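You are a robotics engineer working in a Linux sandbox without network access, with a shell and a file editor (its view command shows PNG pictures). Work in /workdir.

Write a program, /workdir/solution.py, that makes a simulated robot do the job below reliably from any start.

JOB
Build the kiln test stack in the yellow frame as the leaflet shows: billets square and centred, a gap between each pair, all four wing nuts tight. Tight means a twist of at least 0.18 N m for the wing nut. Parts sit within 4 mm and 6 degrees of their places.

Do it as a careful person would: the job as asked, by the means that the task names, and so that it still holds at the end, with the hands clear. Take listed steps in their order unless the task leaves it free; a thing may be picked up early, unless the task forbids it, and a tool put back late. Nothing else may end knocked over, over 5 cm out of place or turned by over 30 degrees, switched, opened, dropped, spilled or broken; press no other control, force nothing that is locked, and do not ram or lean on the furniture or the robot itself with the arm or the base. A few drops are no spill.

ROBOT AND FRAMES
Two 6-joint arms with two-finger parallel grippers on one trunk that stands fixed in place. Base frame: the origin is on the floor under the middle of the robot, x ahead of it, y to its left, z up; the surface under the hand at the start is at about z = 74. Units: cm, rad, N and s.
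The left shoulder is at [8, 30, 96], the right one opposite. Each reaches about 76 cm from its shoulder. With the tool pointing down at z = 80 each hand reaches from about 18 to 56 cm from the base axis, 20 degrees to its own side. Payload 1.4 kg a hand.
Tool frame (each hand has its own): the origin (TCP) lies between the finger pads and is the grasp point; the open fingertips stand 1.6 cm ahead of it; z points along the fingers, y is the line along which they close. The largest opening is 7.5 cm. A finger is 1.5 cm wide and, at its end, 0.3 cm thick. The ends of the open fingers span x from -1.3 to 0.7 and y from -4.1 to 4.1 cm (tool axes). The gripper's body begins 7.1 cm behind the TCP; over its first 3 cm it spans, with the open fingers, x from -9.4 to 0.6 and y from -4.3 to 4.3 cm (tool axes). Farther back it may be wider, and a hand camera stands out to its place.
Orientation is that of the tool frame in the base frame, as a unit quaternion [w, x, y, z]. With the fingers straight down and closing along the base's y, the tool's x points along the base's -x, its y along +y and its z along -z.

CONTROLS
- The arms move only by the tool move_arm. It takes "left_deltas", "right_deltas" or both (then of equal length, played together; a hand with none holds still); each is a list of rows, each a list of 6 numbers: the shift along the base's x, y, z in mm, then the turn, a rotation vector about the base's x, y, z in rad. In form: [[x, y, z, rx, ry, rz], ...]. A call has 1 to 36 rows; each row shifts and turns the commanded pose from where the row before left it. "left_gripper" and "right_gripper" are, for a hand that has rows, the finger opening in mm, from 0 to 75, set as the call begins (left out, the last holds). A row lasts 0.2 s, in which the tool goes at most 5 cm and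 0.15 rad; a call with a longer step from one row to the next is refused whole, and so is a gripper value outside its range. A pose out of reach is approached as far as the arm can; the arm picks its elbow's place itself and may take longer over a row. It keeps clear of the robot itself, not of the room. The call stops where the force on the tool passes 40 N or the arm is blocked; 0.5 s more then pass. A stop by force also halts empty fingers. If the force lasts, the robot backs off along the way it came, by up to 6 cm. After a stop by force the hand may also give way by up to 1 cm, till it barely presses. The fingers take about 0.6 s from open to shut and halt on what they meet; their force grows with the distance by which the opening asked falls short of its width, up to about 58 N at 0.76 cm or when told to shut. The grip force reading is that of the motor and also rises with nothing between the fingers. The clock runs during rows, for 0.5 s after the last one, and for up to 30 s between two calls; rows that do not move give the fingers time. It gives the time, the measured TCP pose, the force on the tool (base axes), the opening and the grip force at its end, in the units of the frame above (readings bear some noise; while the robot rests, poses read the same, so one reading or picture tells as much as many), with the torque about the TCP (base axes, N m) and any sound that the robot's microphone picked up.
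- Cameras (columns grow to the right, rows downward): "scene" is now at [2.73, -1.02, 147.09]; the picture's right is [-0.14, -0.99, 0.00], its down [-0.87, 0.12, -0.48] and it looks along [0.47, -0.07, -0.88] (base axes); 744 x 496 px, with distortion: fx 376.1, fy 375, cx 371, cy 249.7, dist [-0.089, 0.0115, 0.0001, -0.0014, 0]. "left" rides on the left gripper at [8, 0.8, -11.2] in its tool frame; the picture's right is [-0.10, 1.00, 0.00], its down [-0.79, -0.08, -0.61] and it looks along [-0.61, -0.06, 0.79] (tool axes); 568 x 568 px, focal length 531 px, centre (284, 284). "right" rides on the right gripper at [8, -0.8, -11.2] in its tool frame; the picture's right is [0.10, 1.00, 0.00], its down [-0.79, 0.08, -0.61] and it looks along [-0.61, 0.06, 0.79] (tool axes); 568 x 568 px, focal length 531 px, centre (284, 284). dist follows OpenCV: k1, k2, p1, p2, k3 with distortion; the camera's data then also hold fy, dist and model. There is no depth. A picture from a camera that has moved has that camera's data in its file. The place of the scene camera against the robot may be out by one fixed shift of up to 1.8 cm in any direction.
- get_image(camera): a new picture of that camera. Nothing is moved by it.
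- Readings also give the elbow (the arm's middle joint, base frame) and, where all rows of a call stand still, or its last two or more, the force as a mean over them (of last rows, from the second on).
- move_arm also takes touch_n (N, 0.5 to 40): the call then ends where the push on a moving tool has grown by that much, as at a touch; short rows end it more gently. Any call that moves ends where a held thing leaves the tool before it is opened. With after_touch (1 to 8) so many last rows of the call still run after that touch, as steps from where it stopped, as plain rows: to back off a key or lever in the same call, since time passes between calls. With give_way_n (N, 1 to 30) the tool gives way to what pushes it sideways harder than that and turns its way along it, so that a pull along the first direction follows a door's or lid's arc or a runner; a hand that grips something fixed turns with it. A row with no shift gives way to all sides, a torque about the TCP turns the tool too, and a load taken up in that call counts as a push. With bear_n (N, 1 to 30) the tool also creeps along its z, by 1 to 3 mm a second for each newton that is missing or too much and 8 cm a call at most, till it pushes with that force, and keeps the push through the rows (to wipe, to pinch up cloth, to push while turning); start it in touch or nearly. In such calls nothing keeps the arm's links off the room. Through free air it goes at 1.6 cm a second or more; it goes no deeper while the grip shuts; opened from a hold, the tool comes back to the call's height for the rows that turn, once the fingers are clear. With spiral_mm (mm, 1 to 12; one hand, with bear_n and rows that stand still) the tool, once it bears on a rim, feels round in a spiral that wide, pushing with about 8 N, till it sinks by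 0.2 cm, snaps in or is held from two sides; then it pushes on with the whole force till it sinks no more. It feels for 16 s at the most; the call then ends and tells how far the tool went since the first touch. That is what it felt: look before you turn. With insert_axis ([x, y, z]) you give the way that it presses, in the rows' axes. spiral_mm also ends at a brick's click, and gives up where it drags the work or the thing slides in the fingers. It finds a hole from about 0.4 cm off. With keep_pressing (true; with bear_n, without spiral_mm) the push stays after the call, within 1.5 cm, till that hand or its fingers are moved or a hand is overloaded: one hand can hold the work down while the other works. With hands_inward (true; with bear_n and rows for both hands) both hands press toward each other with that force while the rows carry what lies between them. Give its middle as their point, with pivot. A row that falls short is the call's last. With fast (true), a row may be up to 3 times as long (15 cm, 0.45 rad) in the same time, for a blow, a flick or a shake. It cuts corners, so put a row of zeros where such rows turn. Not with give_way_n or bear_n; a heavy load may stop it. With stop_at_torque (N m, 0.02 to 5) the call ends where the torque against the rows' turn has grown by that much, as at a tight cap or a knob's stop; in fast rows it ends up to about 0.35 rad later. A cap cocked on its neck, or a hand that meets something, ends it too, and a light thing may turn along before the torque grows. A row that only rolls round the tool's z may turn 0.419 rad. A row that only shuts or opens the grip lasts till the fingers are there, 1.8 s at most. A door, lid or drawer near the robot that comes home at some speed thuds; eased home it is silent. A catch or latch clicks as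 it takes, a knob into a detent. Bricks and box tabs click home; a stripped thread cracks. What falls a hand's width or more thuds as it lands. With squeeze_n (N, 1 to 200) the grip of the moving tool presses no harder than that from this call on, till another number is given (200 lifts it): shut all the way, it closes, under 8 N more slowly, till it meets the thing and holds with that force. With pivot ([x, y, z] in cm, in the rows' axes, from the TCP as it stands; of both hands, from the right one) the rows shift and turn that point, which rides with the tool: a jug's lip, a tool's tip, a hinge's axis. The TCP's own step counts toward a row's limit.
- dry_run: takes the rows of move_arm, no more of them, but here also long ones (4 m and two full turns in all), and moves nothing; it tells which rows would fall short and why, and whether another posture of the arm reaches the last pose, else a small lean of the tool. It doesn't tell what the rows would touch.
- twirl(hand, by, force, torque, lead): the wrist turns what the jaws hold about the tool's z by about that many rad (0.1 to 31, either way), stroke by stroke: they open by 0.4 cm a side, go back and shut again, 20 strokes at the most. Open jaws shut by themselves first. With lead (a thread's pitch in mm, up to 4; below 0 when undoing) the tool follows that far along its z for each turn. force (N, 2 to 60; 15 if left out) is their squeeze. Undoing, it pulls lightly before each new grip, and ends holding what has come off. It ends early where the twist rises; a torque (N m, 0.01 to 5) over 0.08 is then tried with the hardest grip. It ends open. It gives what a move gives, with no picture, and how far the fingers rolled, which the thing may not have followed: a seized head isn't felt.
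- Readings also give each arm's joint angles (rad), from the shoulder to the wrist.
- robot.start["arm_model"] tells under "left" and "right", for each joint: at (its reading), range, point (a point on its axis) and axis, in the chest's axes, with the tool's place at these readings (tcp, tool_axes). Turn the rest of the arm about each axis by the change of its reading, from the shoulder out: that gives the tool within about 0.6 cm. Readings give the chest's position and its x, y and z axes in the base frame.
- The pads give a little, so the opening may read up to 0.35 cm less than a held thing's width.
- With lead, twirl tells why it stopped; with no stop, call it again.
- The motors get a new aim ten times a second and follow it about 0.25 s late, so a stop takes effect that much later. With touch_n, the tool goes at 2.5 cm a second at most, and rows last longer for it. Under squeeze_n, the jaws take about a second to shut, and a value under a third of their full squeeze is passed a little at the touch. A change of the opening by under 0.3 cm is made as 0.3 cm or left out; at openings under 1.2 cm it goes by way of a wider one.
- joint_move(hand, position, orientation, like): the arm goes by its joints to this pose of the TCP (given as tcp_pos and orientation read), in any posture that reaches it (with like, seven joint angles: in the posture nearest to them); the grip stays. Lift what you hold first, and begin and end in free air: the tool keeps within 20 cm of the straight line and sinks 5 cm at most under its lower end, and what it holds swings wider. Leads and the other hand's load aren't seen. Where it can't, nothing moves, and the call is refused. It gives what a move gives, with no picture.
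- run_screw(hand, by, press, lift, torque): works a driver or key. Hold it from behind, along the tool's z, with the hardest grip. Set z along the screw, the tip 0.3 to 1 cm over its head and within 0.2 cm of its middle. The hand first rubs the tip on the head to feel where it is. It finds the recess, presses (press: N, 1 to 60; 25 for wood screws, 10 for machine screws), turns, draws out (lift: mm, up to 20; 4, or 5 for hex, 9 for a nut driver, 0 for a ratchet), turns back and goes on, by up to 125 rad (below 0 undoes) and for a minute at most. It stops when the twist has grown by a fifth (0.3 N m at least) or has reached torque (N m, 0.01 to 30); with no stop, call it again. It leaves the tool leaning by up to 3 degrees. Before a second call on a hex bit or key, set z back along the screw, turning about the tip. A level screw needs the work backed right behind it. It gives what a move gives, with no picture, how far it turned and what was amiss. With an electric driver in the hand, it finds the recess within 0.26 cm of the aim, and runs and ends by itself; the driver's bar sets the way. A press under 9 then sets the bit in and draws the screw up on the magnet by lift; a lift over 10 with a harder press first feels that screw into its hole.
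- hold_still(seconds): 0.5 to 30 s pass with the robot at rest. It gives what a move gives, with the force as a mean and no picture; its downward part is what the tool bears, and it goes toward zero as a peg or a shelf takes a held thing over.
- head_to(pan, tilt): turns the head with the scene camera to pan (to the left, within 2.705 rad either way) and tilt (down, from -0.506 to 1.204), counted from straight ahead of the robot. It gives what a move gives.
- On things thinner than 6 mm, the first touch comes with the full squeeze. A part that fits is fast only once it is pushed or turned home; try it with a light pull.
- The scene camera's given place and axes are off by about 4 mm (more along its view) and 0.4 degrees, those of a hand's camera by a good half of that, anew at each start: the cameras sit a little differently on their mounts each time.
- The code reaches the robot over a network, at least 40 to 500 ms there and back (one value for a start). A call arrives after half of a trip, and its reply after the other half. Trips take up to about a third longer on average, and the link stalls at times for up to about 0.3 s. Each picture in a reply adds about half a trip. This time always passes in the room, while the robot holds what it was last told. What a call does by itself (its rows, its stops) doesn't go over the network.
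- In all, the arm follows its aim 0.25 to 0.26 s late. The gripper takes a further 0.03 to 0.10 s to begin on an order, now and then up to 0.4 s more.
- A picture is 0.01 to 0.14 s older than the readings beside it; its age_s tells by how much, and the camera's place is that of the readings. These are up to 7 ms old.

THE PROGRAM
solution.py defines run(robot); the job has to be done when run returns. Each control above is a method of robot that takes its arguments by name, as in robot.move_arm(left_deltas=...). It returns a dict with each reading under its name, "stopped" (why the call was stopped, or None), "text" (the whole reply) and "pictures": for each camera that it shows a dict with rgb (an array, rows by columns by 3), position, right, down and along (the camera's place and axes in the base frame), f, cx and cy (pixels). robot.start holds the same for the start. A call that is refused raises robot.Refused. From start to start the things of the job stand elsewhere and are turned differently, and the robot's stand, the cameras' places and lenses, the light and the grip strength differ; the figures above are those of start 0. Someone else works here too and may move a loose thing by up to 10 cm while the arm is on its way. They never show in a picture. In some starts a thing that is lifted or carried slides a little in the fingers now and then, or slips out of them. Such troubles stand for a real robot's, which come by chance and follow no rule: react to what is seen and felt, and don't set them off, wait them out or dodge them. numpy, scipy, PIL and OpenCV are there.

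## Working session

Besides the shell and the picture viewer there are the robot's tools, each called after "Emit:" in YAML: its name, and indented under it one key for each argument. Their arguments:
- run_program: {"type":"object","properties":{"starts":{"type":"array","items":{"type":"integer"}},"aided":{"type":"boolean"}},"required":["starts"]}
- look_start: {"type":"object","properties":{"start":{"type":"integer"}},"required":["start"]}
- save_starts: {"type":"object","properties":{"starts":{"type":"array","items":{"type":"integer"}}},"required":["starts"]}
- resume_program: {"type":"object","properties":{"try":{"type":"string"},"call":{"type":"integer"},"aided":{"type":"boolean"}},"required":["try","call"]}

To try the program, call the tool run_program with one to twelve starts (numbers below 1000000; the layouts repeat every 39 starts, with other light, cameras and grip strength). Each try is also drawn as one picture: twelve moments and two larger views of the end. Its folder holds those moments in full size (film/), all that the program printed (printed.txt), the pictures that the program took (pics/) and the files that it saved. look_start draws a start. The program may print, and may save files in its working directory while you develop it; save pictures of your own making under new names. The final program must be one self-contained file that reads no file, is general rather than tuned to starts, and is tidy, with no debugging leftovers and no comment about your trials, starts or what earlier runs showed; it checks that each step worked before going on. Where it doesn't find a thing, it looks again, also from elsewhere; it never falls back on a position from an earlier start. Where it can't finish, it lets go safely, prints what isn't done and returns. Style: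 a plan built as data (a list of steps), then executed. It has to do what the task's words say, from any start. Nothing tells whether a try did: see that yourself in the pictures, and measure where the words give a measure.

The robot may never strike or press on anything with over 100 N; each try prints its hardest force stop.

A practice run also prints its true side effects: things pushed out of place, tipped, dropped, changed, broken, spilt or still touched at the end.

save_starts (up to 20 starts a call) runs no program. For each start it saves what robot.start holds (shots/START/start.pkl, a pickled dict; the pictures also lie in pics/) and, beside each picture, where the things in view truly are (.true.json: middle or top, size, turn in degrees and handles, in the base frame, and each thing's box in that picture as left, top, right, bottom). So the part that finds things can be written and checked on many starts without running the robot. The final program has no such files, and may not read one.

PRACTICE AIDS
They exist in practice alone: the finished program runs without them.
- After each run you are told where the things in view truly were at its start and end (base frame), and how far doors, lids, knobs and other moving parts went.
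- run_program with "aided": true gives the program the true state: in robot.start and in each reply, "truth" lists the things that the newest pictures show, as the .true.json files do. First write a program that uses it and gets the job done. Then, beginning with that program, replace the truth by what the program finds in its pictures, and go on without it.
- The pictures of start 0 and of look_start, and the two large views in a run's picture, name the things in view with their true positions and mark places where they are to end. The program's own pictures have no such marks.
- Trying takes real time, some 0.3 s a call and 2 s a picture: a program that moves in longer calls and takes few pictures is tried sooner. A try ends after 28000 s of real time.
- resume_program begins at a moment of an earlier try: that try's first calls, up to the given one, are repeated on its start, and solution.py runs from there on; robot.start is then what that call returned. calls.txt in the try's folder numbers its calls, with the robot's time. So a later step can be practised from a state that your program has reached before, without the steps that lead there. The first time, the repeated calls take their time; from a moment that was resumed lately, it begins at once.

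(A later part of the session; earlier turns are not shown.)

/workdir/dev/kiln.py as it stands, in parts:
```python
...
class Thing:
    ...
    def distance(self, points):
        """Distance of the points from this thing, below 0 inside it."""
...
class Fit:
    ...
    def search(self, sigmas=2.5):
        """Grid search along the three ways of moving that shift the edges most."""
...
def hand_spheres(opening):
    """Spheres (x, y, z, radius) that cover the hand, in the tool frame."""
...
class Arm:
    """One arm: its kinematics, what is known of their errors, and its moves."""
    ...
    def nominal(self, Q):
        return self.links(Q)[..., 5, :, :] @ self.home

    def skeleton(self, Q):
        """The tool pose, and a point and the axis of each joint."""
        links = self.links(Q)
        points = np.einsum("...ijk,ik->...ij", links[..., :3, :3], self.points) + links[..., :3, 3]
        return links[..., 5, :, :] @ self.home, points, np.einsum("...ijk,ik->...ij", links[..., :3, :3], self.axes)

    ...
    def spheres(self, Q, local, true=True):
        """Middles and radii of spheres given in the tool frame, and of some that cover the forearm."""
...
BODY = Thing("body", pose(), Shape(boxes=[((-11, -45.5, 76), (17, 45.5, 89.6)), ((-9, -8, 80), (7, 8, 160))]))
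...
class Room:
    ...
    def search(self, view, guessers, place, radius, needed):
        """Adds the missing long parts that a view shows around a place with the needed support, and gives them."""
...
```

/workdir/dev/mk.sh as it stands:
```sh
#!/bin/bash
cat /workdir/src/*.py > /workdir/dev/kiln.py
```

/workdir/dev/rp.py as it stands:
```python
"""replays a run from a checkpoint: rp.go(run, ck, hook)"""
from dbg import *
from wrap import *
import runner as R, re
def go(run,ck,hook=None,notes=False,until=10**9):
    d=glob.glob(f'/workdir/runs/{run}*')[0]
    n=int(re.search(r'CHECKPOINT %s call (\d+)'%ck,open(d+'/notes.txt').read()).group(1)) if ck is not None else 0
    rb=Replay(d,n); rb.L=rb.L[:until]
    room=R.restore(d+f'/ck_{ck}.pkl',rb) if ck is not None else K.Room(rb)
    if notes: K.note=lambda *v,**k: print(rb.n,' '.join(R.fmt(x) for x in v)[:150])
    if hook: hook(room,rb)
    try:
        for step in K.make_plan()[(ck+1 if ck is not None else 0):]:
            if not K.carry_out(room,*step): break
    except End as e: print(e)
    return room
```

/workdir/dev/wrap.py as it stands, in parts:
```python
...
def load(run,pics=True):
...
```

```bash
cd /workdir; cat src/z_plan.py src/i_nearer.py
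```

```text
# ---------------------------------------------------------------- after a setback

def put_back(room, arm):
    """Lays the held part down where it was taken from."""
    part = arm.held
    if room.frame.distance(part.T[:3, 3]) < 8:
        arm.line(raised(arm.tool(), max(0.5, TABLE + ROD_TOP + 3 - part.T[2, 3])))
    room.travel(arm, arm.solve(raised(arm.taken_at, HOVER - 1))[0])
    arm.line(raised(arm.taken_at, 0.1), 0.8)
    let_go(arm, part.T, HOVER)


def free_hands(room):
    """Empties the hands and draws them up from whatever they touch."""
    for arm in room.arms:
        part = arm.held
        if part and arm.opening < 0.3:
            room.forget(part)
            arm.held = part = None
        if part:
            arm.hold(part)
            put_back(room, arm)
        elif not arm.is_parked():
            arm.relax()
            if arm.opening > 0.1:
                arm.set_fingers(arm.opening + 1.0)
            arm.line(raised(arm.tool(), 4))


def look_at(room, place, distance, choice):
    """Takes a hand's camera to one of the vantages of a place. Gives the arm, or None if none gets there."""
    options = vantages(room, place, distance)
    if options:
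        arm, q = options[(room.setbacks - 1 + choice) % len(options)]
        room.go(arm, q, 7.5)
        return arm


def examine(room, part, views):
    """Finds out how a part lies that has turned up somewhere new, adding views from close by to the given ones."""
    for choice in range(2):
        arm = look_at(room, part.T[:3, 3], 33, choice)
        if not arm or not part.fallen and room.find_again(arm, part, 0.88):
            return
        views = [*views, room.look(arm)]
        support, found = locate(part, views, room.things(part))
        note("examined", part.kind, support, found.fallen, is_on_edge(found), found.T[:3, 3], np.degrees(tip_of(found.T)), view=views[-1], things=[found])
        if support > (0.87, 0.74)[choice]:
            room.parts[room.parts.index(part)] = found
            return
    if part.fallen:
        room.forget(part)


def search_frame(room):
    """Looks for a wing nut that has dropped on the stack or on the frame's plate."""
    top, plate = BAR_TOP - HEIGHT["bar"], TABLE + PLATE[2]
    for x, levels in ((0, (top, BAR_TOP)), (-ROD_X, (plate,)), (ROD_X, (plate,))):
        place = carry(room.frame.T, (x, 0, levels[0] - TABLE))
        arm = look_at(room, place, 27, 0)
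        view = arm and room.look(arm)
        for level in levels if arm else ():
            nut = spot_nut(view, place, 11, room.things(), level)
            if nut:
                return room.parts.append(nut)


def look_around(room):
    """Finds the loose parts anew, with a hand's camera where the head's doesn't show them."""
    before = [part for part in room.parts if not part.fallen]
    nut_lost = room.missing("nut") and len(room.landmarks()) > 2
    views = room.survey()
    if nut_lost and (room.setbacks > 1 or any(room.frame.distance(place) < 10 for place in room.last_seen)):
        search_frame(room)
    behind = [carry(room.frame.T, (18, y, 0)) for y in (0, 14, -14)]
    for part in [part for part in room.parts if part.kind != "nut"]:
        if not any(old.kind == part.kind and norm(old.T[:3, 3] - part.T[:3, 3]) < 1.0 for old in before):
            examine(room, part, views)
    for place in room.last_seen + behind:
        arm = any(map(room.missing, COUNTS)) and look_at(room, np.r_[place[:2], TABLE], 34, 0)
        if arm:
            view = room.look(arm)
            for part in room.search(view, [flat_guesses, fallen_guesses], place, 22, 0.68):
                examine(room, part, [view, *views])
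            spots = TablePlan(view, room.things(), room.table).spots()
            room.parts += room.nuts_at([(score / 3, spot) for score, spot in spots if norm((spot - place)[:2]) < 18])
            note("searched", [kind for kind in COUNTS if room.missing(kind)], view=view, things=room.parts)


def recover(room):
    """Gets back to where a step can begin: hands empty, parts flat on the table, the top billets true."""
    free_hands(room)
    look_around(room)
    for _ in range(4):
        fallen = [part for part in room.parts if part.fallen]
        if fallen:
            part = max(fallen, key=lambda part: part.T[2, 3])
            lay_flat(room, part)
            if part not in room.parts:
                look_around(room)
    height = max((part.T[2, 3] for part in room.parts if part.placed), default=0)
    if room.top_billets and height < room.top_billets[1][2, 3] + 0.5:
        true_up(room, *room.top_billets)


# ---------------------------------------------------------------- the plan

BILLET_X = 3.7
ATTEMPTS = 7
SETBACKS = Trouble, ValueError, IndexError      # the last two where a picture leaves nothing to reckon with


def get_ready(room, kind):
    room.survey()
    for arm in room.arms:
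        room.calibrate(arm)


def clear_hands(room, kind):
    for arm in room.arms:
        room.park(arm)


def make_plan():
    """The leaflet's steps: what each is, its action, the kind of part, and places in the frame's own axes."""
    plan, level = [("find the parts", get_ready, None, [])], RAIL[2]
    for kind in ("red", "sticker", "green", "sticker", "blue", "bar"):
        z = level + HEIGHT[kind] / 2
        level += HEIGHT[kind]
        if kind in ("sticker", "bar"):
            plan += [("thread on a " + kind, stack_part, kind, [flat(0, side * ROD_Y, z)]) for side in (1, -1)]
        else:
            places = [flat(side * BILLET_X, 0, z, np.pi / 2) for side in (1, -1)]
            plan += [("lay a %s billet" % kind, stack_part, kind, [place]) for place in places]
            plan += [("true up the %s billets" % kind, true_up, kind, places)]
    rods = [flat(x * ROD_X, y * ROD_Y, ROD_TOP) for y in (1, -1) for x in (1, -1)]
    for rod in rods:
        plan += [("set on a wing nut", bring_nut, "nut", [rod]), ("run down a wing nut", run_down, "nut", [rod])]
    plan += [("tighten a wing nut", tighten, "nut", [rod]) for rod in rods[::-1]]
    return plan + [("clear the hands", clear_hands, None, [])]


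def carry_out(room, name, action, kind, places):
    """Does one step of the plan, with new attempts after setbacks. Tells whether it is done."""
    for room.setbacks in range(ATTEMPTS):
        try:
            if room.setbacks:
                recover(room)
            action(room, kind, *[room.frame.T @ place for place in places])
            return True
        except (*SETBACKS, room.robot.Refused) as trouble:
            print("%s: %s" % (name, trouble))
            note("TROUBLE", name, trouble)
            isinstance(trouble, Trouble) or __import__("traceback").print_exc(-3, __import__("sys").stdout)  # DEV
    return False


def give_up(room, steps):
    for _ in range(3):
        try:
            free_hands(room)
            clear_hands(room, None)
            break
        except (*SETBACKS, room.robot.Refused) as trouble:
            print("letting go:", trouble)
    print("Not done: %s, and the %d steps after it." % (steps[0][0], len(steps) - 1))


def run(robot):
    room, plan = Room(robot), make_plan()
    for index, step in enumerate(plan):
        if not carry_out(room, *step):
            return give_up(room, plan[index:])
    print("The stack is built and its four wing nuts are tight.")
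# ---------------------------------------------------------------- parts that lie badly

def table_gap(room, part, poses, margin=1.0):
    """The least gap of a part, lying at each of the poses, from other things and the table's edge."""
    local = np.array([(x, y, 0) for x in np.linspace(-1, 1, 13) for y in (-1, 0, 1)]) * part.shape.boxes[0, 1]
    points = local @ poses[..., :3, :3].swapaxes(-1, -2) + poses[..., None, :3, 3]
    points[..., 2] = TABLE + 0.5
    gap = clearance(points, np.zeros(len(local)), room.things(part), table=False)
    return np.where(room.table.on_table(points, margin).all(-1), gap, -1.0)


def best_of(costs, count):
    order = np.argsort(costs)[:count]
    return order[np.isfinite(costs[order])]


def free_spots(room, part, gap):
    """Poses in which a part would lie on the table with a gap around it, the nearer ones first."""
    x, y, _ = part.T[:3, 3]
    z = TABLE + height_of(part) / 2
    spots = np.array([flat(*values) for values in room.random.uniform((26, -66, z, -1.6), (58, 66, z, 1.6), (8000, 4))])
    spots = spots[table_gap(room, part, spots, 2 * gap) > gap]
    return spots[np.argsort(np.linalg.norm(spots[:, :2, 3] - (x, y), axis=1) + room.random.uniform(0, 50, len(spots)))[:200]]


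def plan_transfer(room, part, picks, spots, onward):
    """The best move of a part to one of some spots, each with a cost of going on from it, or None."""
    grips, grip_costs = grips_of(part)
    onward = onward + 0.03 * np.linalg.norm(spots[:, :2, 3] - part.T[:2, 3], axis=1)
    spots, onward = spots[np.isfinite(onward)], onward[np.isfinite(onward)]
    moves = []
    for arm, (costs, openings, ways) in picks.items():
        for i in best_of(costs + grip_costs, 6 if len(spots) else 0):
            flip = HALF_TURN if ways[i] else pose()
            total = onward + costs[i] + grip_costs[i] + access(room, arm, part, spots @ grips[i], HOVER, [width_of(part) + 1.7])[0]
            moves.append(Move(total.min(), arm, part, flip @ grips[i], openings[i], spots[total.argmin()] @ flip))
    return cheapest(moves)


def plan_relay(room, part, goal, picks):
    """A move to a spot on the table from where the part can be taken to its goal, or None."""
    grips, grip_costs = grips_of(part)
    spots = free_spots(room, part, 1.2)
    onward = np.full(len(spots), np.inf)
    for arm in room.arms if len(spots) else ():
        costs = place_options(room, arm, part, goal, grips)[0] + grip_costs
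        for i in best_of(np.where(np.abs(grips[:, 0, 3]) < 5, costs, np.inf), 2):
            onward = np.minimum(onward, costs[i] + access(room, arm, part, spots @ grips[i], HOVER, [width_of(part) + 1.7], 0.12)[0])
    return plan_transfer(room, part, picks, spots, onward)


def lay_flat(room, part):
    """Lays a fallen part flat on the table. One on its edge is leaned over till it drops on its face."""
    spots = free_spots(room, part, 2.8 if is_on_edge(part) else 1.2)
    if is_on_edge(part):
        leaning = [spot @ pose(R=turn(X * room.random.choice((-0.87, 0.87)))) for spot in spots]
        spots = np.array([raised(T, TABLE + 0.25 - lowest_of(T, corners_of(part))) for T in leaning]).reshape(-1, 4, 4)
    move = plan_transfer(room, part, all_picks(room, part), spots, 0.1 * np.abs(spots[:, 0, 3] - 40))
    check(move, "the fallen %s can't be taken as it lies" % part.kind)
    note("lay flat", move.arm.side, move.cost, part.T[:3, 3], is_on_edge(part), move.grip[:3, 3], np.arccos(-move.grip[2, 2]), move.goal[:2, 3], np.degrees(yaw_of(move.goal)))
    arm = move.arm
    pick(room, move)
    if not is_on_edge(part):
        lay_down(room, arm, move.goal, 0.3)
        part.fallen = False
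        return
    room.go(arm, arm.solve(raised(tool_for(arm, move.goal), 3))[0])
    arm.line(tool_for(arm, move.goal), 1.0)
    arm.held = None
    room.forget(part)
    arm.set_fingers(width_of(part) + 0.7)
    arm.line(arm.tool() @ pose(-3 * Z), 0.7)
    arm.line(raised(arm.tool(), 3))


def trailing(T, hole, paths, wheelbase):
    """Poses of a strip that is pulled by a hole along each path, its far end trailing."""
    toward = np.tile(np.sign(hole) * T[:3, 0], (len(paths), 1))
    poses = np.tile(T, (*paths.shape[:2], 1, 1))
    for i in range(1, paths.shape[1]):
        toward = unit(paths[:, i] - paths[:, i - 1] + wheelbase * toward)
        poses[:, i, :3, 0] = np.sign(hole) * toward
        poses[:, i, :3, 1] = np.cross(Z, poses[:, i, :3, 0])
        poses[:, i, :2, 3] = (paths[:, i] - abs(hole) * toward)[:, :2]
    return poses


def stretch(arm, poses, grip):
    """How far out the wrist has to be to take a strip at these poses."""
    wrists = [poses[..., :2, :] @ (way @ grip @ (-4.4, 0, -22, 1)) for way in (pose(), HALF_TURN)]
    return np.linalg.norm(np.array(wrists) - arm.points[0, :2], axis=-1).min(0)


def poking(point, R):
    """The tool pose that has the lowest corner of the shut fingers at a point."""
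    corners = FINGER_ENDS @ R.T
    lowest = corners[corners[:, 2] < corners[:, 2].min() + 0.05].mean(0)
    return pose(point - lowest, R)


class Drag:
    """How one arm pulls a strip over the table with its fingertips in a hole."""

    def __init__(self, cost, arm, part, hole, R, path):
        self.cost, self.arm, self.part, self.hole, self.R, self.path = cost, arm, part, hole, R, path

    def start(self):
        return carry(self.part.T, (self.hole, 0, HEIGHT[self.part.kind] / 2))


def plan_drag(room, part):
    random = room.random
    grips, grip_costs = grips_of(part)
    usual = grips[np.argmin(grip_costs)]
    drags = []
    for arm, hole in itertools.product(room.arms, (-ROD_X, ROD_X)):
        start = carry(part.T, (hole, 0, HEIGHT[part.kind] / 2))
        bearing = np.arctan2(*(start - arm.points[0])[1::-1])
        leans = np.array(list(itertools.product((0, -0.3, 0.3, -0.6, 0.6), range(len(POKES)))))
        Rs = np.array([turn(Z * (bearing + swing)) @ turn(-Y * POKES[int(i)][0]) @ DOWN @ turn(Z * POKES[int(i)][1]) for swing, i in leans])
        costs = access(room, arm, part, [poking(start - 0.5 * Z, R) for R in Rs], 3.5, [0.0], 0.1)[0]
        costs += 0.4 * np.abs(leans[:, 0]) + 0.25 * leans[:, 1]
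        if not np.isfinite(costs).any():
            continue
        angles = bearing + np.pi + random.uniform(-1.7, 1.7, (400, 1)) * (1, 0.6) + random.normal(0, 0.4, (400, 2)) * (0, 1)
        legs = np.dstack([np.cos(angles), np.sin(angles), 0 * angles]) * random.uniform(1.5, 16, (400, 2, 1))
        paths = start + np.cumsum(np.repeat(np.concatenate([0 * legs[:, :1], legs / 8], 1), (1, 8, 8), 1), 1)
        outcomes = np.array([trailing(part.T, hole, paths, wheelbase) for wheelbase in (12.5, 25)])
        gaps = table_gap(room, part, outcomes)
        travel = np.linalg.norm(paths - start, axis=2)
        short = np.maximum(np.minimum(1.2, gaps[..., :1] - 0.3 + 0.1 * travel) - gaps, 0).max((0, 2))
        scores = 0.3 * np.maximum(stretch(arm, outcomes[:, :, -1], usual).mean(0), 43) + 5 * short + 0.03 * np.abs(legs).sum((1, 2))
        scores[(short > 0.6) | (travel[:, -1] < 4)] = np.inf
        for i, j in itertools.product(best_of(costs, 4), best_of(scores, 14)):
            drags.append(Drag(costs[i] + scores[j], arm, part, hole, Rs[i], paths[j] - start))
    for drag in sorted(drags, key=lambda drag: drag.cost)[:150]:
        Q, reached = drag.arm.solve([poking(drag.start() + shift - 0.3 * Z, drag.R) for shift in drag.path[::2]])
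        if reached.all() and Q[:, 2].min() > STRAIGHT_ELBOW and arm_clearance(drag.arm, Q, room.things(part), 0.0).min() > 0.3:
            return drag
    return None


POKES = ((0.6, 0), (0.78, 0), (0.9, 0.8), (0.9, -0.8), (1.08, 0.95), (1.08, -0.95))      # pitch, roll


def pull_over(room, drag):
    arm, part = drag.arm, drag.part
    room.go(arm, arm.solve(poking(drag.start() + 3 * Z, drag.R))[0], 0.0)
    room.confirm(arm, part)
    start = drag.start()
    arm.line(poking(start + 0.6 * Z, drag.R))
    arm.settle(poking(start + 0.6 * Z, drag.R), 0.12, depth=0.3, tries=4)
    arm.line(poking(start - 0.7 * Z, drag.R), 0.6, touching=True)
    note("poked", twist_between(poking(start, drag.R), arm.tool()), arm.force)
    shifts = np.vstack([np.linspace(a, b, int(norm(b - a) / 0.7) + 2)[1:] for a, b in zip(drag.path, drag.path[1:])])
    arm.slack = np.clip(arm.slack, -2 * FRICTION, 2 * FRICTION)
    arm.follow(arm.solve([poking(start + shift - 0.7 * Z, drag.R) for shift in shifts], arm.q)[0], touching=True)
    note("dragged", twist_between(poking(start + drag.path[-1], drag.R), arm.tool()), arm.force, drag.path[[8, 16], :2])
    arm.line(raised(arm.tool(), 4))
    part.T = trailing(part.T, drag.hole, (start + drag.path)[None], 18)[0, -1]
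    note("expected", part.T[:2, 3], np.degrees(yaw_of(part.T)))
    room.survey()


def bring_nearer(room, picks, goal):
    """Lays one of the parts where it can be taken from, or else pulls one nearer."""
    move = cheapest([plan_relay(room, part, goal, options) for part, options in picks.items()
                     if any(np.isfinite(costs).any() for costs, _, _ in options.values())])
    if move:
        note("relay", move.arm.side, move.cost, move.part.T[:2, 3], move.grip[:3, 3], np.arccos(-move.grip[2, 2]), move.goal[:2, 3], np.degrees(yaw_of(move.goal)))
        pick(room, move)
        lay_down(room, move.arm, move.goal, 0.3)
        return
    drag = cheapest([plan_drag(room, part) for part in picks])
    check(drag, "no part of that kind is within reach")
    note("drag", drag.arm.side, drag.cost, drag.start(), np.arccos(-drag.R[2, 2]), drag.path[[8, 16], :2])
    pull_over(room, drag)
```

```bash
cd /workdir/dev; cat wrap.py; ls ../runs | tail -14; python3 - <<'E'
import sys; sys.path.insert(0,'/workdir/dev')
from wrap import load
import glob
for run,n in (('043_start211',369),('043_start208',155)):
    try:
        L=load(run)
    except Exception as e:
        print(e); continue
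    for i in range(n-2,n+1):
        c=L[i]
        print(run,i,str(c)[:100] if not isinstance(c,(tuple,list)) else [type(x) for x in c])
E
```

```text
"""dev only: logs the calls of a run"""
import pickle,os,re,sys,json,glob,copy,time
import numpy as np, cv2
def strip(r):
    r=dict(r)
    if r.get('pictures'): r['pictures']={c:{k:v for k,v in p.items() if k!='rgb'} for c,p in r['pictures'].items()}
    return r
class Logged:
    def __init__(s,robot):
        s.robot=robot; s.start=robot.start; s.Refused=robot.Refused; s.n=0
        s.number=int(re.search(r'start(\d+)',os.getcwd()).group(1))
        s.f=open('log.pkl','wb'); pickle.dump(robot.start,s.f); s.f.flush()
    def __getattr__(s,name):
        if name.startswith('__'): raise AttributeError(name)
        def call(**k):
            t=time.time(); r=getattr(s.robot,name)(**k); s.n+=1
            pickle.dump((s.n,name,k,strip(r),time.time()-t),s.f); s.f.flush()
            return r
        return call
def load(run,pics=True):
    if not os.path.isdir(run): run=sorted(glob.glob(f'/workdir/runs/{run}*'))[0]
    f=open(run+'/log.pkl','rb'); start=pickle.load(f); L=[]
    while True:
        try: L.append(pickle.load(f))
        except EOFError: break
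    files={}
    for c in('scene','left','right'): files[c]=sorted(glob.glob(run+f'/pics/*_{c}.png'),key=lambda x:int(os.path.basename(x).split('_')[0]))
    for c in files:
        ps=[r['pictures'][c] for n,name,k,r,t in L if c in (r.get('pictures') or {})]
        for p,x in zip(ps[::-1],files[c][::-1]): p['file']=x
    return start,L
def with_rgb(p):
    return {**p,'rgb':cv2.imread(p['file'])[...,::-1].copy()}
class End(Exception): pass
class Replay(Logged):
    """feeds a run's replies back, from a call on"""
    def __init__(s,run,n=0):
        s.start,s.L=load(run); s.n=n; s.Refused=KeyError
    def __getattr__(s,name):
        if name.startswith('__'): raise AttributeError(name)
        def call(**k):
            if s.n>=len(s.L): raise End(f'end of log at {name}')
            n,nm,kk,r,t=s.L[s.n]
            if nm!=name: raise End(f'diverged at {n}: {name} for {nm}')
            s.n+=1; r=dict(r)
            if r.get('pictures'): r['pictures']={c:with_rgb(p) for c,p in r['pictures'].items()}
            return r
        return call
042_start203
043_start208
043_start209
043_start210
043_start211
043_start212
043_start213
043_start214
043_start215
043_start216
043_start217
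043_start218
043_start242
kiln031.pyTraceback (most recent call last):
  File "<stdin>", line 10, in <module>
IndexError: tuple index out of range
```

```bash
cd /workdir/dev; python3 - <<'E'
import sys; sys.path.insert(0,'/workdir/dev')
from wrap import load
import numpy as np
for run,n in (('043_start211',369),('043_start208',155)):
    s,L=load(run)
    for c in L[n-3:n+1]:
        print(run,c[0],c[1],c[3].get('stopped'),'|',c[3]['text'][:700].replace('\n',' / '))
        print()
E
```

```text
043_start211 367 get_image None | taken

043_start211 368 move_arm None | time: 854.3 / left_tcp_pos: [29.97, 11.07, 78.47] / left_orientation: [0.157, 0.052, 0.986, -0.002] / left_force: [-0.2, 1.3, 0.6] / left_ft_torque: [0.02, 0.04, 0.03] / left_width: 6.88 / left_finger_force: 0.0 / left_joint angles: [0.691, 0.326, 0.0, 2.29, 0.265, 1.754, 0.564] / left_elbow: [14.11, 23.3, 121.0] / right_tcp_pos: [7.79, -54.42, 97.97] / right_orientation: [-0.004, 0.68, 0.733, -0.001] / right_force: [0.4, -1.1, -0.7] / right_ft_torque: [0.0, 0.02, -0.01] / right_width: 6.14 / right_finger_force: 0.2 / right_joint angles: [-1.494, 0.066, 0.0, 1.758, 1.321, 1.578, 0.002] / right_elbow: [6.29, -33.81, 122.29] / left joints allow a turn about the tool's z of: [2.793, -1.396] / chest position: [-0.0, 0.01, 96.01] / c

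043_start211 369 move_arm None | time: 855.8 / left_tcp_pos: [29.96, 11.06, 77.76] / left_orientation: [0.16, 0.05, 0.986, -0.004] / left_force: [0.2, 0.4, 0.0] / left_ft_torque: [0.02, 0.05, -0.04] / left_width: 6.88 / left_finger_force: 0.0 / left_joint angles: [0.693, 0.346, 0.0, 2.306, 0.227, 1.754, 0.565] / left_elbow: [14.4, 22.99, 120.81] / left hand out of reach, approached as far as the arm can: row 4 (row 4: the arm would meet the robot's body; short by 0.7 cm and 0.017 rad) / right_tcp_pos: [7.79, -54.42, 97.97] / right_orientation: [-0.004, 0.68, 0.733, -0.001] / right_force: [1.9, -0.9, -0.6] / right_ft_torque: [0.0, 0.0, 0.03] / right_width: 6.14 / right_finger_force: 0.1 / right_joint angles: [-1.494, 0.066, 0.0, 1.758, 1.321, 1.578, 0.002]

043_start211 370 move_arm None | time: 856.8 / left_tcp_pos: [29.95, 11.06, 77.75] / left_orientation: [0.16, 0.05, 0.986, -0.004] / left_force: [-0.5, 0.1, 0.5] / left_mean force: [-0.11, 0.03, 0.64] / left_ft_torque: [0.02, 0.0, 0.0] / left_width: 6.88 / left_finger_force: 0.0 / left_joint angles: [0.693, 0.346, 0.0, 2.306, 0.227, 1.754, 0.565] / left_elbow: [14.4, 22.99, 120.81] / right_tcp_pos: [7.78, -54.42, 97.97] / right_orientation: [-0.004, 0.681, 0.733, -0.001] / right_force: [0.0, -0.7, 0.2] / right_mean force: [0.07, -0.57, 0.15] / right_ft_torque: [-0.03, -0.01, 0.0] / right_width: 6.14 / right_finger_force: 0.0 / right_joint angles: [-1.494, 0.066, 0.0, 1.758, 1.321, 1.578, 0.002] / right_elbow: [6.29, -33.81, 122.29] / left joints allow a turn ab

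043_start208 153 get_image None | taken

043_start208 154 move_arm None | time: 333.3 / left_tcp_pos: [29.45, 24.22, 78.61] / left_orientation: [0.128, 0.024, 0.991, -0.005] / left_force: [0.2, -0.4, 1.0] / left_ft_torque: [-0.01, 0.06, 0.01] / left_width: 6.89 / left_finger_force: 0.0 / left_joint angles: [0.239, 0.147, 0.0, 2.524, 0.216, 1.616, 0.185] / left_elbow: [11.71, 28.59, 122.08] / right_tcp_pos: [7.8, -54.4, 98.08] / right_orientation: [0.001, 0.681, 0.732, -0.002] / right_force: [0.2, -1.1, 0.6] / right_ft_torque: [0.01, 0.01, -0.02] / right_width: 6.15 / right_finger_force: 0.0 / right_joint angles: [-1.497, 0.059, 0.0, 1.761, 1.318, 1.573, 0.003] / right_elbow: [6.31, -33.49, 122.41] / left joints allow a turn about the tool's z of: [2.443, -1.92] / chest position: [-0.01, -0.01, 96.01

043_start208 155 move_arm None | time: 335.0 / left_tcp_pos: [29.45, 24.34, 76.91] / left_orientation: [0.131, 0.024, 0.991, 0.0] / left_force: [0.2, -0.4, 1.0] / left_ft_torque: [0.0, 0.0, 0.01] / left_width: 6.89 / left_finger_force: 0.1 / left_joint angles: [0.243, 0.213, 0.0, 2.55, 0.124, 1.628, 0.187] / left_elbow: [13.3, 28.2, 121.82] / left hand out of reach, approached as far as the arm can: row 5 (row 5: the arm would meet the robot's body; short by 0.6 cm and 0.0 rad) / right_tcp_pos: [7.8, -54.4, 98.08] / right_orientation: [0.001, 0.681, 0.732, -0.002] / right_force: [0.8, 0.2, -0.5] / right_ft_torque: [-0.02, -0.03, 0.01] / right_width: 6.15 / right_finger_force: 0.0 / right_joint angles: [-1.497, 0.059, 0.0, 1.761, 1.318, 1.573, 0.003] / right

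043_start208 156 move_arm None | time: 335.8 / left_tcp_pos: [29.45, 24.34, 76.91] / left_orientation: [0.131, 0.024, 0.991, 0.0] / left_force: [0.3, 0.1, 0.8] / left_mean force: [0.24, 0.12, 0.37] / left_ft_torque: [0.0, 0.01, 0.0] / left_width: 6.89 / left_finger_force: 0.0 / left_joint angles: [0.243, 0.213, 0.0, 2.55, 0.124, 1.628, 0.187] / left_elbow: [13.3, 28.2, 121.82] / right_tcp_pos: [7.8, -54.4, 98.08] / right_orientation: [0.001, 0.681, 0.732, -0.002] / right_force: [0.1, -0.5, -0.3] / right_mean force: [0.29, -0.67, 0.3] / right_ft_torque: [-0.02, -0.02, 0.02] / right_width: 6.15 / right_finger_force: 0.1 / right_joint angles: [-1.497, 0.059, 0.0, 1.761, 1.318, 1.573, 0.003] / right_elbow: [6.31, -33.49, 122.41] / left joints allow a turn about the
```

```bash
cd /workdir/dev; bash mk.sh; cat > body2.py <<'E'
import sys; sys.path.insert(0,'/workdir/dev')
from wrap import load
import numpy as np, glob, os, re, pickle
import kiln as K
class Rb: pass
rows=[];ok=[]
for run in sorted(glob.glob('/workdir/runs/04*')+glob.glob('/workdir/runs/03[5-9]*')):
    if not os.path.exists(run+'/log.pkl'): continue
    try: s,L=load(run)
    except Exception as e: continue
    if 'arm_model' not in s: continue
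    rb=Rb(); rb.start=s
    try: arms={sd:K.Arm(rb,sd) for sd in ('left','right')}
    except Exception as e: print(run,e); continue
    for n,name,k,r,t in L:
        if name!='move_arm': continue
        for sd in arms:
            if sd+'_deltas' not in k: continue
            a=arms[sd]; q=np.array(r[sd+'_joint angles'])[K.JOINTS]
            hit="robot's body" in r['text']
            T=a.nominal(q)
            if hit or (T[0,3]<34 and T[2,3]<82):
                loc=K.hand_spheres(r[sd+'_width']); m,rad=a.spheres(q,loc,true=False)
                g=K.BODY.distance(m)-rad
                _,pts,_=a.skeleton(q)
                item=(os.path.basename(run),n,sd,q,T,g.min(),g.argmin(),m[g.argmin()],pts)
                (rows if hit else ok).append(item)
                if hit: print(item[:3],q.round(2),T[:3,3].round(1),'gap %.2f'%g.min(),g.argmin()-len(loc),m[g.argmin()].round(1),pts[3].round(1),pts[4].round(1),re.search(r'short by [\d.]+',r['text']).group(0))
pickle.dump((rows,ok),open('body2.pkl','wb'))
print(len(ok))
for item in sorted(ok,key=lambda i:i[5])[:25]:
    print(item[:3],item[3].round(2),item[4][:3,3].round(1),'gap %.2f'%item[5],item[6],item[7].round(1),item[8][3].round(1),item[8][4].round(1))
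E
python3 body2.py
```

```text
('037_start60', 102, 'right') [-0.17  0.25  2.56 -0.07  1.59  0.01] [ 33.3 -34.9  76.7] gap 2.79 -2 [ 21.7 -33.2  84.7] [ 28.  -33.7 100.5] [ 34.4 -34.8  95.2] short by 0.6
('037_start60', 103, 'right') [-0.17  0.25  2.56 -0.07  1.59  0.01] [ 33.3 -34.9  76.7] gap 2.82 -2 [ 21.7 -33.2  84.7] [ 28.  -33.7 100.5] [ 34.4 -34.8  95.3] short by 1.6
('037_start60', 104, 'right') [-0.17  0.25  2.56 -0.07  1.59  0.01] [ 33.3 -34.9  76.7] gap 2.82 -2 [ 21.7 -33.2  84.7] [ 28.  -33.7 100.5] [ 34.4 -34.8  95.3] short by 1.7
('037_start60', 105, 'right') [-0.17  0.25  2.56 -0.07  1.59  0.01] [ 33.4 -34.9  76.6] gap 2.83 -2 [ 21.7 -33.2  84.6] [ 28.  -33.7 100.4] [ 34.4 -34.8  95.2] short by 0.4
/workdir/runs/039_start61 'left'
/workdir/runs/041_start202 'left'
('043_start208', 155, 'left') [0.24 0.21 2.55 0.12 1.63 0.19] [29.4 24.3 76.9] gap 0.06 -2 [19.  24.2 86.5] [ 27.6  24.6 101.3] [33.1 23.3 95.1] short by 0.6
('043_start211', 369, 'left') [0.69 0.35 2.31 0.23 1.75 0.56] [29.9 11.1 77.7] gap 0.01 -2 [18.9 11.6 86.7] [ 27.4  12.3 102.1] [31.8  8.6 95.9] short by 0.7
('043_start211', 378, 'left') [0.69 0.35 2.3  0.23 1.75 0.56] [29.8 11.1 77.6] gap -0.00 -2 [18.9 11.6 86.7] [ 27.5  12.2 101.9] [31.8  8.6 95.8] short by 0.6
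('043_start211', 596, 'left') [-0.02 -0.04  2.48  0.69  1.57  0.02] [23.1 30.4 83.4] gap 3.80 -2 [15.4 29.5 95.3] [ 27.3  30.5 107.4] [ 31.3  30.6 100. ] short by 1.1
1104
('043_start208', 152, 'left') [0.23 0.09 2.51 0.3  1.62 0.18] [29.1 24.7 80. ] gap -0.06 108 [18.8 24.5 89.8] [ 27.6  25.  104.4] [33.1 23.7 98.1]
('043_start212', 394, 'right') [ 1.17  0.93  1.38  0.74  1.71 -1.83] [30.9 12.2 76.7] gap -0.05 101 [19.9 13.  91.6] [23.6 11.8 99.7] [25.4 16.  92.7]
('040_start205', 51, 'right') [ 1.16  0.93  1.38  0.79  1.69 -1.99] [30.5 11.7 76.2] gap -0.05 101 [20.  11.8 91.5] [23.9 11.6 99.6] [25.6 15.5 92.3]
('043_start213', 438, 'left') [-0.53  0.34  2.44  0.38  1.6  -0.96] [23.2 44.8 76.2] gap -0.04 108 [16.4 47.4 88.5] [ 27.7  42.8 100.2] [31.  44.8 92.7]
('043_start211', 380, 'left') [0.69 0.36 2.3  0.23 1.75 0.56] [29.8 11.2 77.5] gap -0.04 108 [18.9 11.7 86.6] [ 27.5  12.2 101.9] [31.8  8.6 95.7]
('043_start211', 34, 'right') [-0.42  0.39  2.35  0.39  1.6  -0.47] [ 26.5 -41.6  76.1] gap -0.03 109 [ 18.9 -41.2  88.1] [ 30.8 -40.9 100.1] [ 34.5 -42.6  92.7]
('037_start60', 107, 'right') [-0.18  0.13  2.55  0.2   1.58  0.  ] [ 29.3 -34.4  78.5] gap -0.01 108 [ 18.9 -32.9  88.1] [ 27.3 -33.9 102.9] [ 32.9 -34.9  96.8]
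('043_start211', 379, 'left') [0.69 0.35 2.3  0.23 1.75 0.56] [29.8 11.1 77.6] gap -0.00 108 [18.9 11.6 86.7] [ 27.5  12.2 101.9] [31.8  8.6 95.8]
('043_start211', 371, 'left') [0.69 0.35 2.31 0.23 1.76 0.56] [29.9 11.2 77.6] gap -0.00 108 [18.9 11.7 86.7] [ 27.4  12.3 102. ] [31.8  8.6 95.8]
('043_start211', 33, 'right') [-0.42  0.39  2.35  0.39  1.6  -0.46] [ 26.5 -41.6  76.1] gap 0.01 109 [ 18.9 -41.2  88.1] [ 30.9 -41.  100.1] [ 34.5 -42.6  92.8]
('043_start211', 370, 'left') [0.69 0.35 2.31 0.23 1.75 0.56] [29.9 11.1 77.7] gap 0.01 108 [18.9 11.6 86.7] [ 27.4  12.3 102.1] [31.8  8.6 95.9]
('043_start208', 157, 'left') [0.24 0.22 2.55 0.12 1.63 0.19] [29.3 24.4 76.8] gap 0.02 108 [18.9 24.3 86.5] [ 27.6  24.7 101.2] [33.1 23.3 95. ]
('040_start205', 50, 'right') [ 1.16  0.93  1.38  0.79  1.69 -1.99] [30.6 11.7 76.2] gap 0.02 101 [20.1 11.8 91.5] [24.  11.6 99.6] [25.7 15.5 92.3]
('040_start205', 165, 'right') [0.3  0.46 2.31 0.57 1.55 0.1 ] [ 24.  -23.6  76.4] gap 0.03 109 [ 18.9 -24.1  89.6] [ 32.9 -21.6  99. ] [ 35.2 -20.9  91. ]
('043_start212', 393, 'right') [ 1.17  0.93  1.38  0.74  1.71 -1.83] [31.  12.2 76.7] gap 0.04 101 [20.  12.9 91.6] [23.7 11.7 99.8] [25.5 16.  92.8]
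('043_start211', 377, 'left') [0.69 0.33 2.29 0.27 1.75 0.57] [29.8 11.1 78.3] gap 0.06 108 [19.  11.6 87.5] [ 27.6  12.2 102.7] [31.9  8.6 96.5]
('043_start208', 156, 'left') [0.24 0.21 2.55 0.12 1.63 0.19] [29.4 24.3 76.9] gap 0.06 108 [19.  24.2 86.5] [ 27.6  24.6 101.3] [33.1 23.3 95.1]
('040_start205', 164, 'right') [0.3  0.45 2.31 0.57 1.55 0.1 ] [ 24.1 -23.5  76.4] gap 0.06 109 [ 19.  -24.   89.7] [ 32.8 -21.6  99.2] [ 35.2 -20.9  91.2]
('043_start208', 158, 'left') [0.24 0.07 2.5  0.33 1.63 0.18] [29.2 24.5 80.6] gap 0.06 108 [18.8 24.4 90.3] [ 27.5  24.7 105. ] [33.  23.4 98.8]
('043_start217', 64, 'right') [1.02 0.95 1.3  0.85 1.69 1.  ] [28.1  9.4 76.3] gap 0.07 109 [19.  10.  87.2] [ 30.1   9.5 100.7] [32.3 13.2 93.5]
('043_start217', 65, 'right') [1.02 0.91 1.26 0.95 1.69 1.  ] [27.9  8.9 79. ] gap 0.07 109 [18.9  9.8 90. ] [ 30.2   9.6 103.4] [32.4 13.1 96.1]
('043_start213', 441, 'left') [-0.53  0.36  2.44  0.35  1.6  -0.96] [23.5 45.1 75.7] gap 0.08 108 [16.6 47.5 87.9] [27.8 42.8 99.7] [31.2 44.9 92.3]
('043_start213', 442, 'left') [-0.54  0.36  2.44  0.35  1.6  -0.96] [23.4 45.1 75.7] gap 0.09 108 [16.5 47.5 87.9] [27.8 42.9 99.7] [31.1 44.9 92.2]
('043_start214', 47, 'right') [-0.28  0.41  2.36  0.47  1.56 -0.2 ] [ 25.5 -36.2  76.1] gap 0.11 108 [ 19.  -36.6  88.7] [ 32.  -37.4  99.6] [ 35.1 -38.3  91.9]
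('043_start214', 45, 'right') [-0.27  0.42  2.35  0.48  1.56 -0.19] [ 25.3 -35.9  76. ] gap 0.12 108 [ 19.  -36.3  88.7] [ 32.2 -37.2  99.4] [ 35.2 -38.   91.6]
```

```bash
cd /workdir/dev; cat acc2.py | head -40; python3 acc2.py 2>&1 | tail -90
```

```text
from rp import *
from truth043 import *
E=[];M=[];T=[]
for s in TR:
    room=R.restore(f'/workdir/runs/043_start{s}/ck_28.pkl',None); F=room.frame.T
    m=[]
    for k in('red','green','blue'):
        ps=sorted([carry(inverse(F),p.T[:3,3])[:2] for p in room.parts if p.kind==k],key=lambda p:p[0]); m+=[ps[0]-(-3.7,0),ps[1]-(3.7,0)]
    m=np.array(m); t=off(s); E.append(t-m); M.append(m); T.append(t)
    print(s,'frame err',F[:2,3]-TR[s][0],'%.2f'%np.degrees(yaw_of(F)),' '.join('%5.2f,%5.2f'%tuple(e) for e in t-m))
E,M,T=map(np.array,(E,M,T))
for nm,A in (('true-meas',E),('meas',M),('true',T)): print(nm,'mean',np.nanmean(A,0).ravel(),'\n   sd',np.nanstd(A,0).ravel())
208 frame err [-0.73  0.53] 0.14 -0.04,-0.05 -0.00, 0.00  0.06,-0.07  0.07,-0.09  0.18,-0.19  0.04,-0.16
209 frame err [1.16 0.78] 0.17  0.01,-0.04  0.02, 0.04  0.05, 0.04  0.05, 0.02 -0.02,-0.05  0.03,-0.06
210 frame err [-1.14  0.2 ] -0.02  0.00, 0.05   nan,  nan  0.07,-0.05  0.03,-0.13  0.10,-0.22  0.14,-0.17
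211 frame err [0.92 0.66] 0.10  0.03, 0.02 -0.00, 0.02  0.12,-0.04  0.10,-0.03  0.08,-0.07  0.11,-0.05
212 frame err [-1.41 -0.56] -0.00  0.02,-0.03  0.01,-0.04 -0.07,-0.10 -0.05,-0.01 -0.06,-0.11 -0.04,-0.10
213 frame err [ 0.06 -1.12] 0.28 -0.03,-0.02  0.04,-0.06  0.20,-0.08  0.14,-0.11  0.18,-0.18  0.18,-0.19
214 frame err [1.1  0.52] 0.07 -0.00,-0.01 -0.03, 0.02  0.05, 0.03  0.03, 0.04  0.13,-0.03  0.07,-0.07
215 frame err [-0.51  0.26] -0.16 -0.07,-0.05  0.00, 0.01  0.08,-0.07 -0.01,-0.08  0.01,-0.08  0.08,-0.17
216 frame err [0.52 0.72] -0.08 -0.02, 0.03   nan,  nan -0.03, 0.02  0.06, 0.00  0.06,-0.03 -0.01, 0.01
217 frame err [-1.08  0.32] 0.04  0.02,-0.03 -0.04, 0.04  0.09, 0.05  0.01, 0.01  0.05,-0.05 -0.02, 0.03
218 frame err [1.38 0.19] 0.29 -0.02,-0.06  0.04,-0.01  0.08,-0.02  0.00,-0.10  0.08,-0.07  0.08,-0.08
242 frame err [-1.03 -1.35] -0.12 -0.00, 0.00 -0.03, 0.02  0.03,-0.09 -0.01,-0.02 -0.02,-0.13  0.04,-0.13
true-meas mean [-0.01 -0.01  0.    0.01  0.06 -0.03  0.03 -0.04  0.06 -0.1   0.06 -0.09] 
   sd [0.03 0.03 0.03 0.03 0.07 0.05 0.05 0.05 0.07 0.06 0.06 0.07]
meas mean [-0.01 -0.04 -0.04 -0.03 -0.04 -0.01  0.06 -0.03  0.01  0.04 -0.01 -0.04] 
   sd [0.11 0.11 0.11 0.12 0.14 0.1  0.1  0.06 0.13 0.09 0.11 0.08]
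true mean [-0.02 -0.06 -0.06 -0.02  0.02 -0.04  0.09 -0.07  0.07 -0.07  0.05 -0.13] 
   sd [0.1  0.1  0.1  0.12 0.11 0.13 0.06 0.06 0.12 0.11 0.13 0.11]
```

```bash
cd /workdir/runs; grep -v -E "candidate|scene|settle| fit " 043_start242/notes.txt | grep -n -E "down \[" | head -40; grep -E "stopped|force" 043_start242/printed.txt | head; cd ../dev; python3 - <<'E'
from wrap import load
s,L=load('043_start242')
for c in L:
    if c[3].get('stopped'): print(c[0],c[1],c[3]['stopped'][:200])
E
```

```text
12:44 down [-0.06 0.11 0.10 | 0.2 -0.2 -0.0] [0.00 -0.60 -1.20]
23:61 down [-0.06 -0.08 0.03 | -0.1 0.2 -0.1] [-0.50 -0.10 0.30]
43:84 down [-0.13 0.08 0.01 | -0.2 0.1 0.0] [0.00 -0.50 0.40]
54:104 down [-0.10 -0.05 0.08 | 0.0 -0.2 -0.0] [-1.40 1.20 1.40]
64:123 down [0.09 -0.12 0.19 | 0.1 -0.2 -0.2] [-0.50 0.40 -0.90]
75:141 down [0.09 0.03 0.15 | 0.1 -0.2 0.1] [1.20 1.10 -1.00]
86:164 down [-0.03 -0.04 0.04 | 0.0 0.1 -0.0] [-1.20 -0.50 1.00]
106:191 down [0.01 0.07 0.17 | 0.5 -0.1 -0.0] [0.10 0.00 3.00]
120:212 down [0.26 0.02 5.04 | -0.2 -2.2 -0.1] [-2.10 0.30 2.00]
122:215 down [0.05 0.02 4.50 | -0.4 -0.5 -0.1] [-1.00 0.00 -0.20]
124:218 down [0.17 0.17 0.04 | 0.0 -0.2 0.4] [-0.30 0.50 1.00]
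135:235 down [-0.02 0.10 0.07 | 0.2 0.1 0.2] [0.70 0.50 -2.30]
146:254 down [0.02 -0.16 0.17 | -0.3 -0.3 -0.2] [0.90 -1.20 -1.40]
172:287 down [0.07 0.11 1.23 | -0.2 -1.2 -0.0] [-6.80 -1.10 7.00]
189:318 down [0.16 -0.23 0.36 | -0.5 -0.6 -0.3] [1.00 0.20 -1.90]
199:339 down [-0.07 0.05 0.22 | 0.2 -0.1 -0.3] [0.10 -0.50 -1.80]
211:355 set down [-0.22 -0.21 -0.01 | -0.4 0.4 0.2] [0.60 -0.60 0.50]
298:565 set down [0.04 -0.11 0.04 | -0.2 -0.5 0.1] [0.50 -1.00 -0.20]
361:699 set down [0.04 0.02 0.03 | 0.3 0.1 0.3] [-0.30 0.50 -0.10]
369:714 set down [0.10 0.13 -0.06 | -2.7 3.6 -19.5] [-0.60 0.60 1.30]
212 move_arm stopped in row 9 (right hand): the force on the tool passed its limit at 49 N (the readings are from after the stop); the commanded pose is now the measured one
215 move_arm stopped in row 7 (right hand): the force on the tool passed its limit at 49 N (the readings are from after the stop); the commanded pose is now the measured one
594 move_arm stopped in row 2 (right hand): it sank and bears again, or is held from two sides; the commanded pose is now the measured one
```

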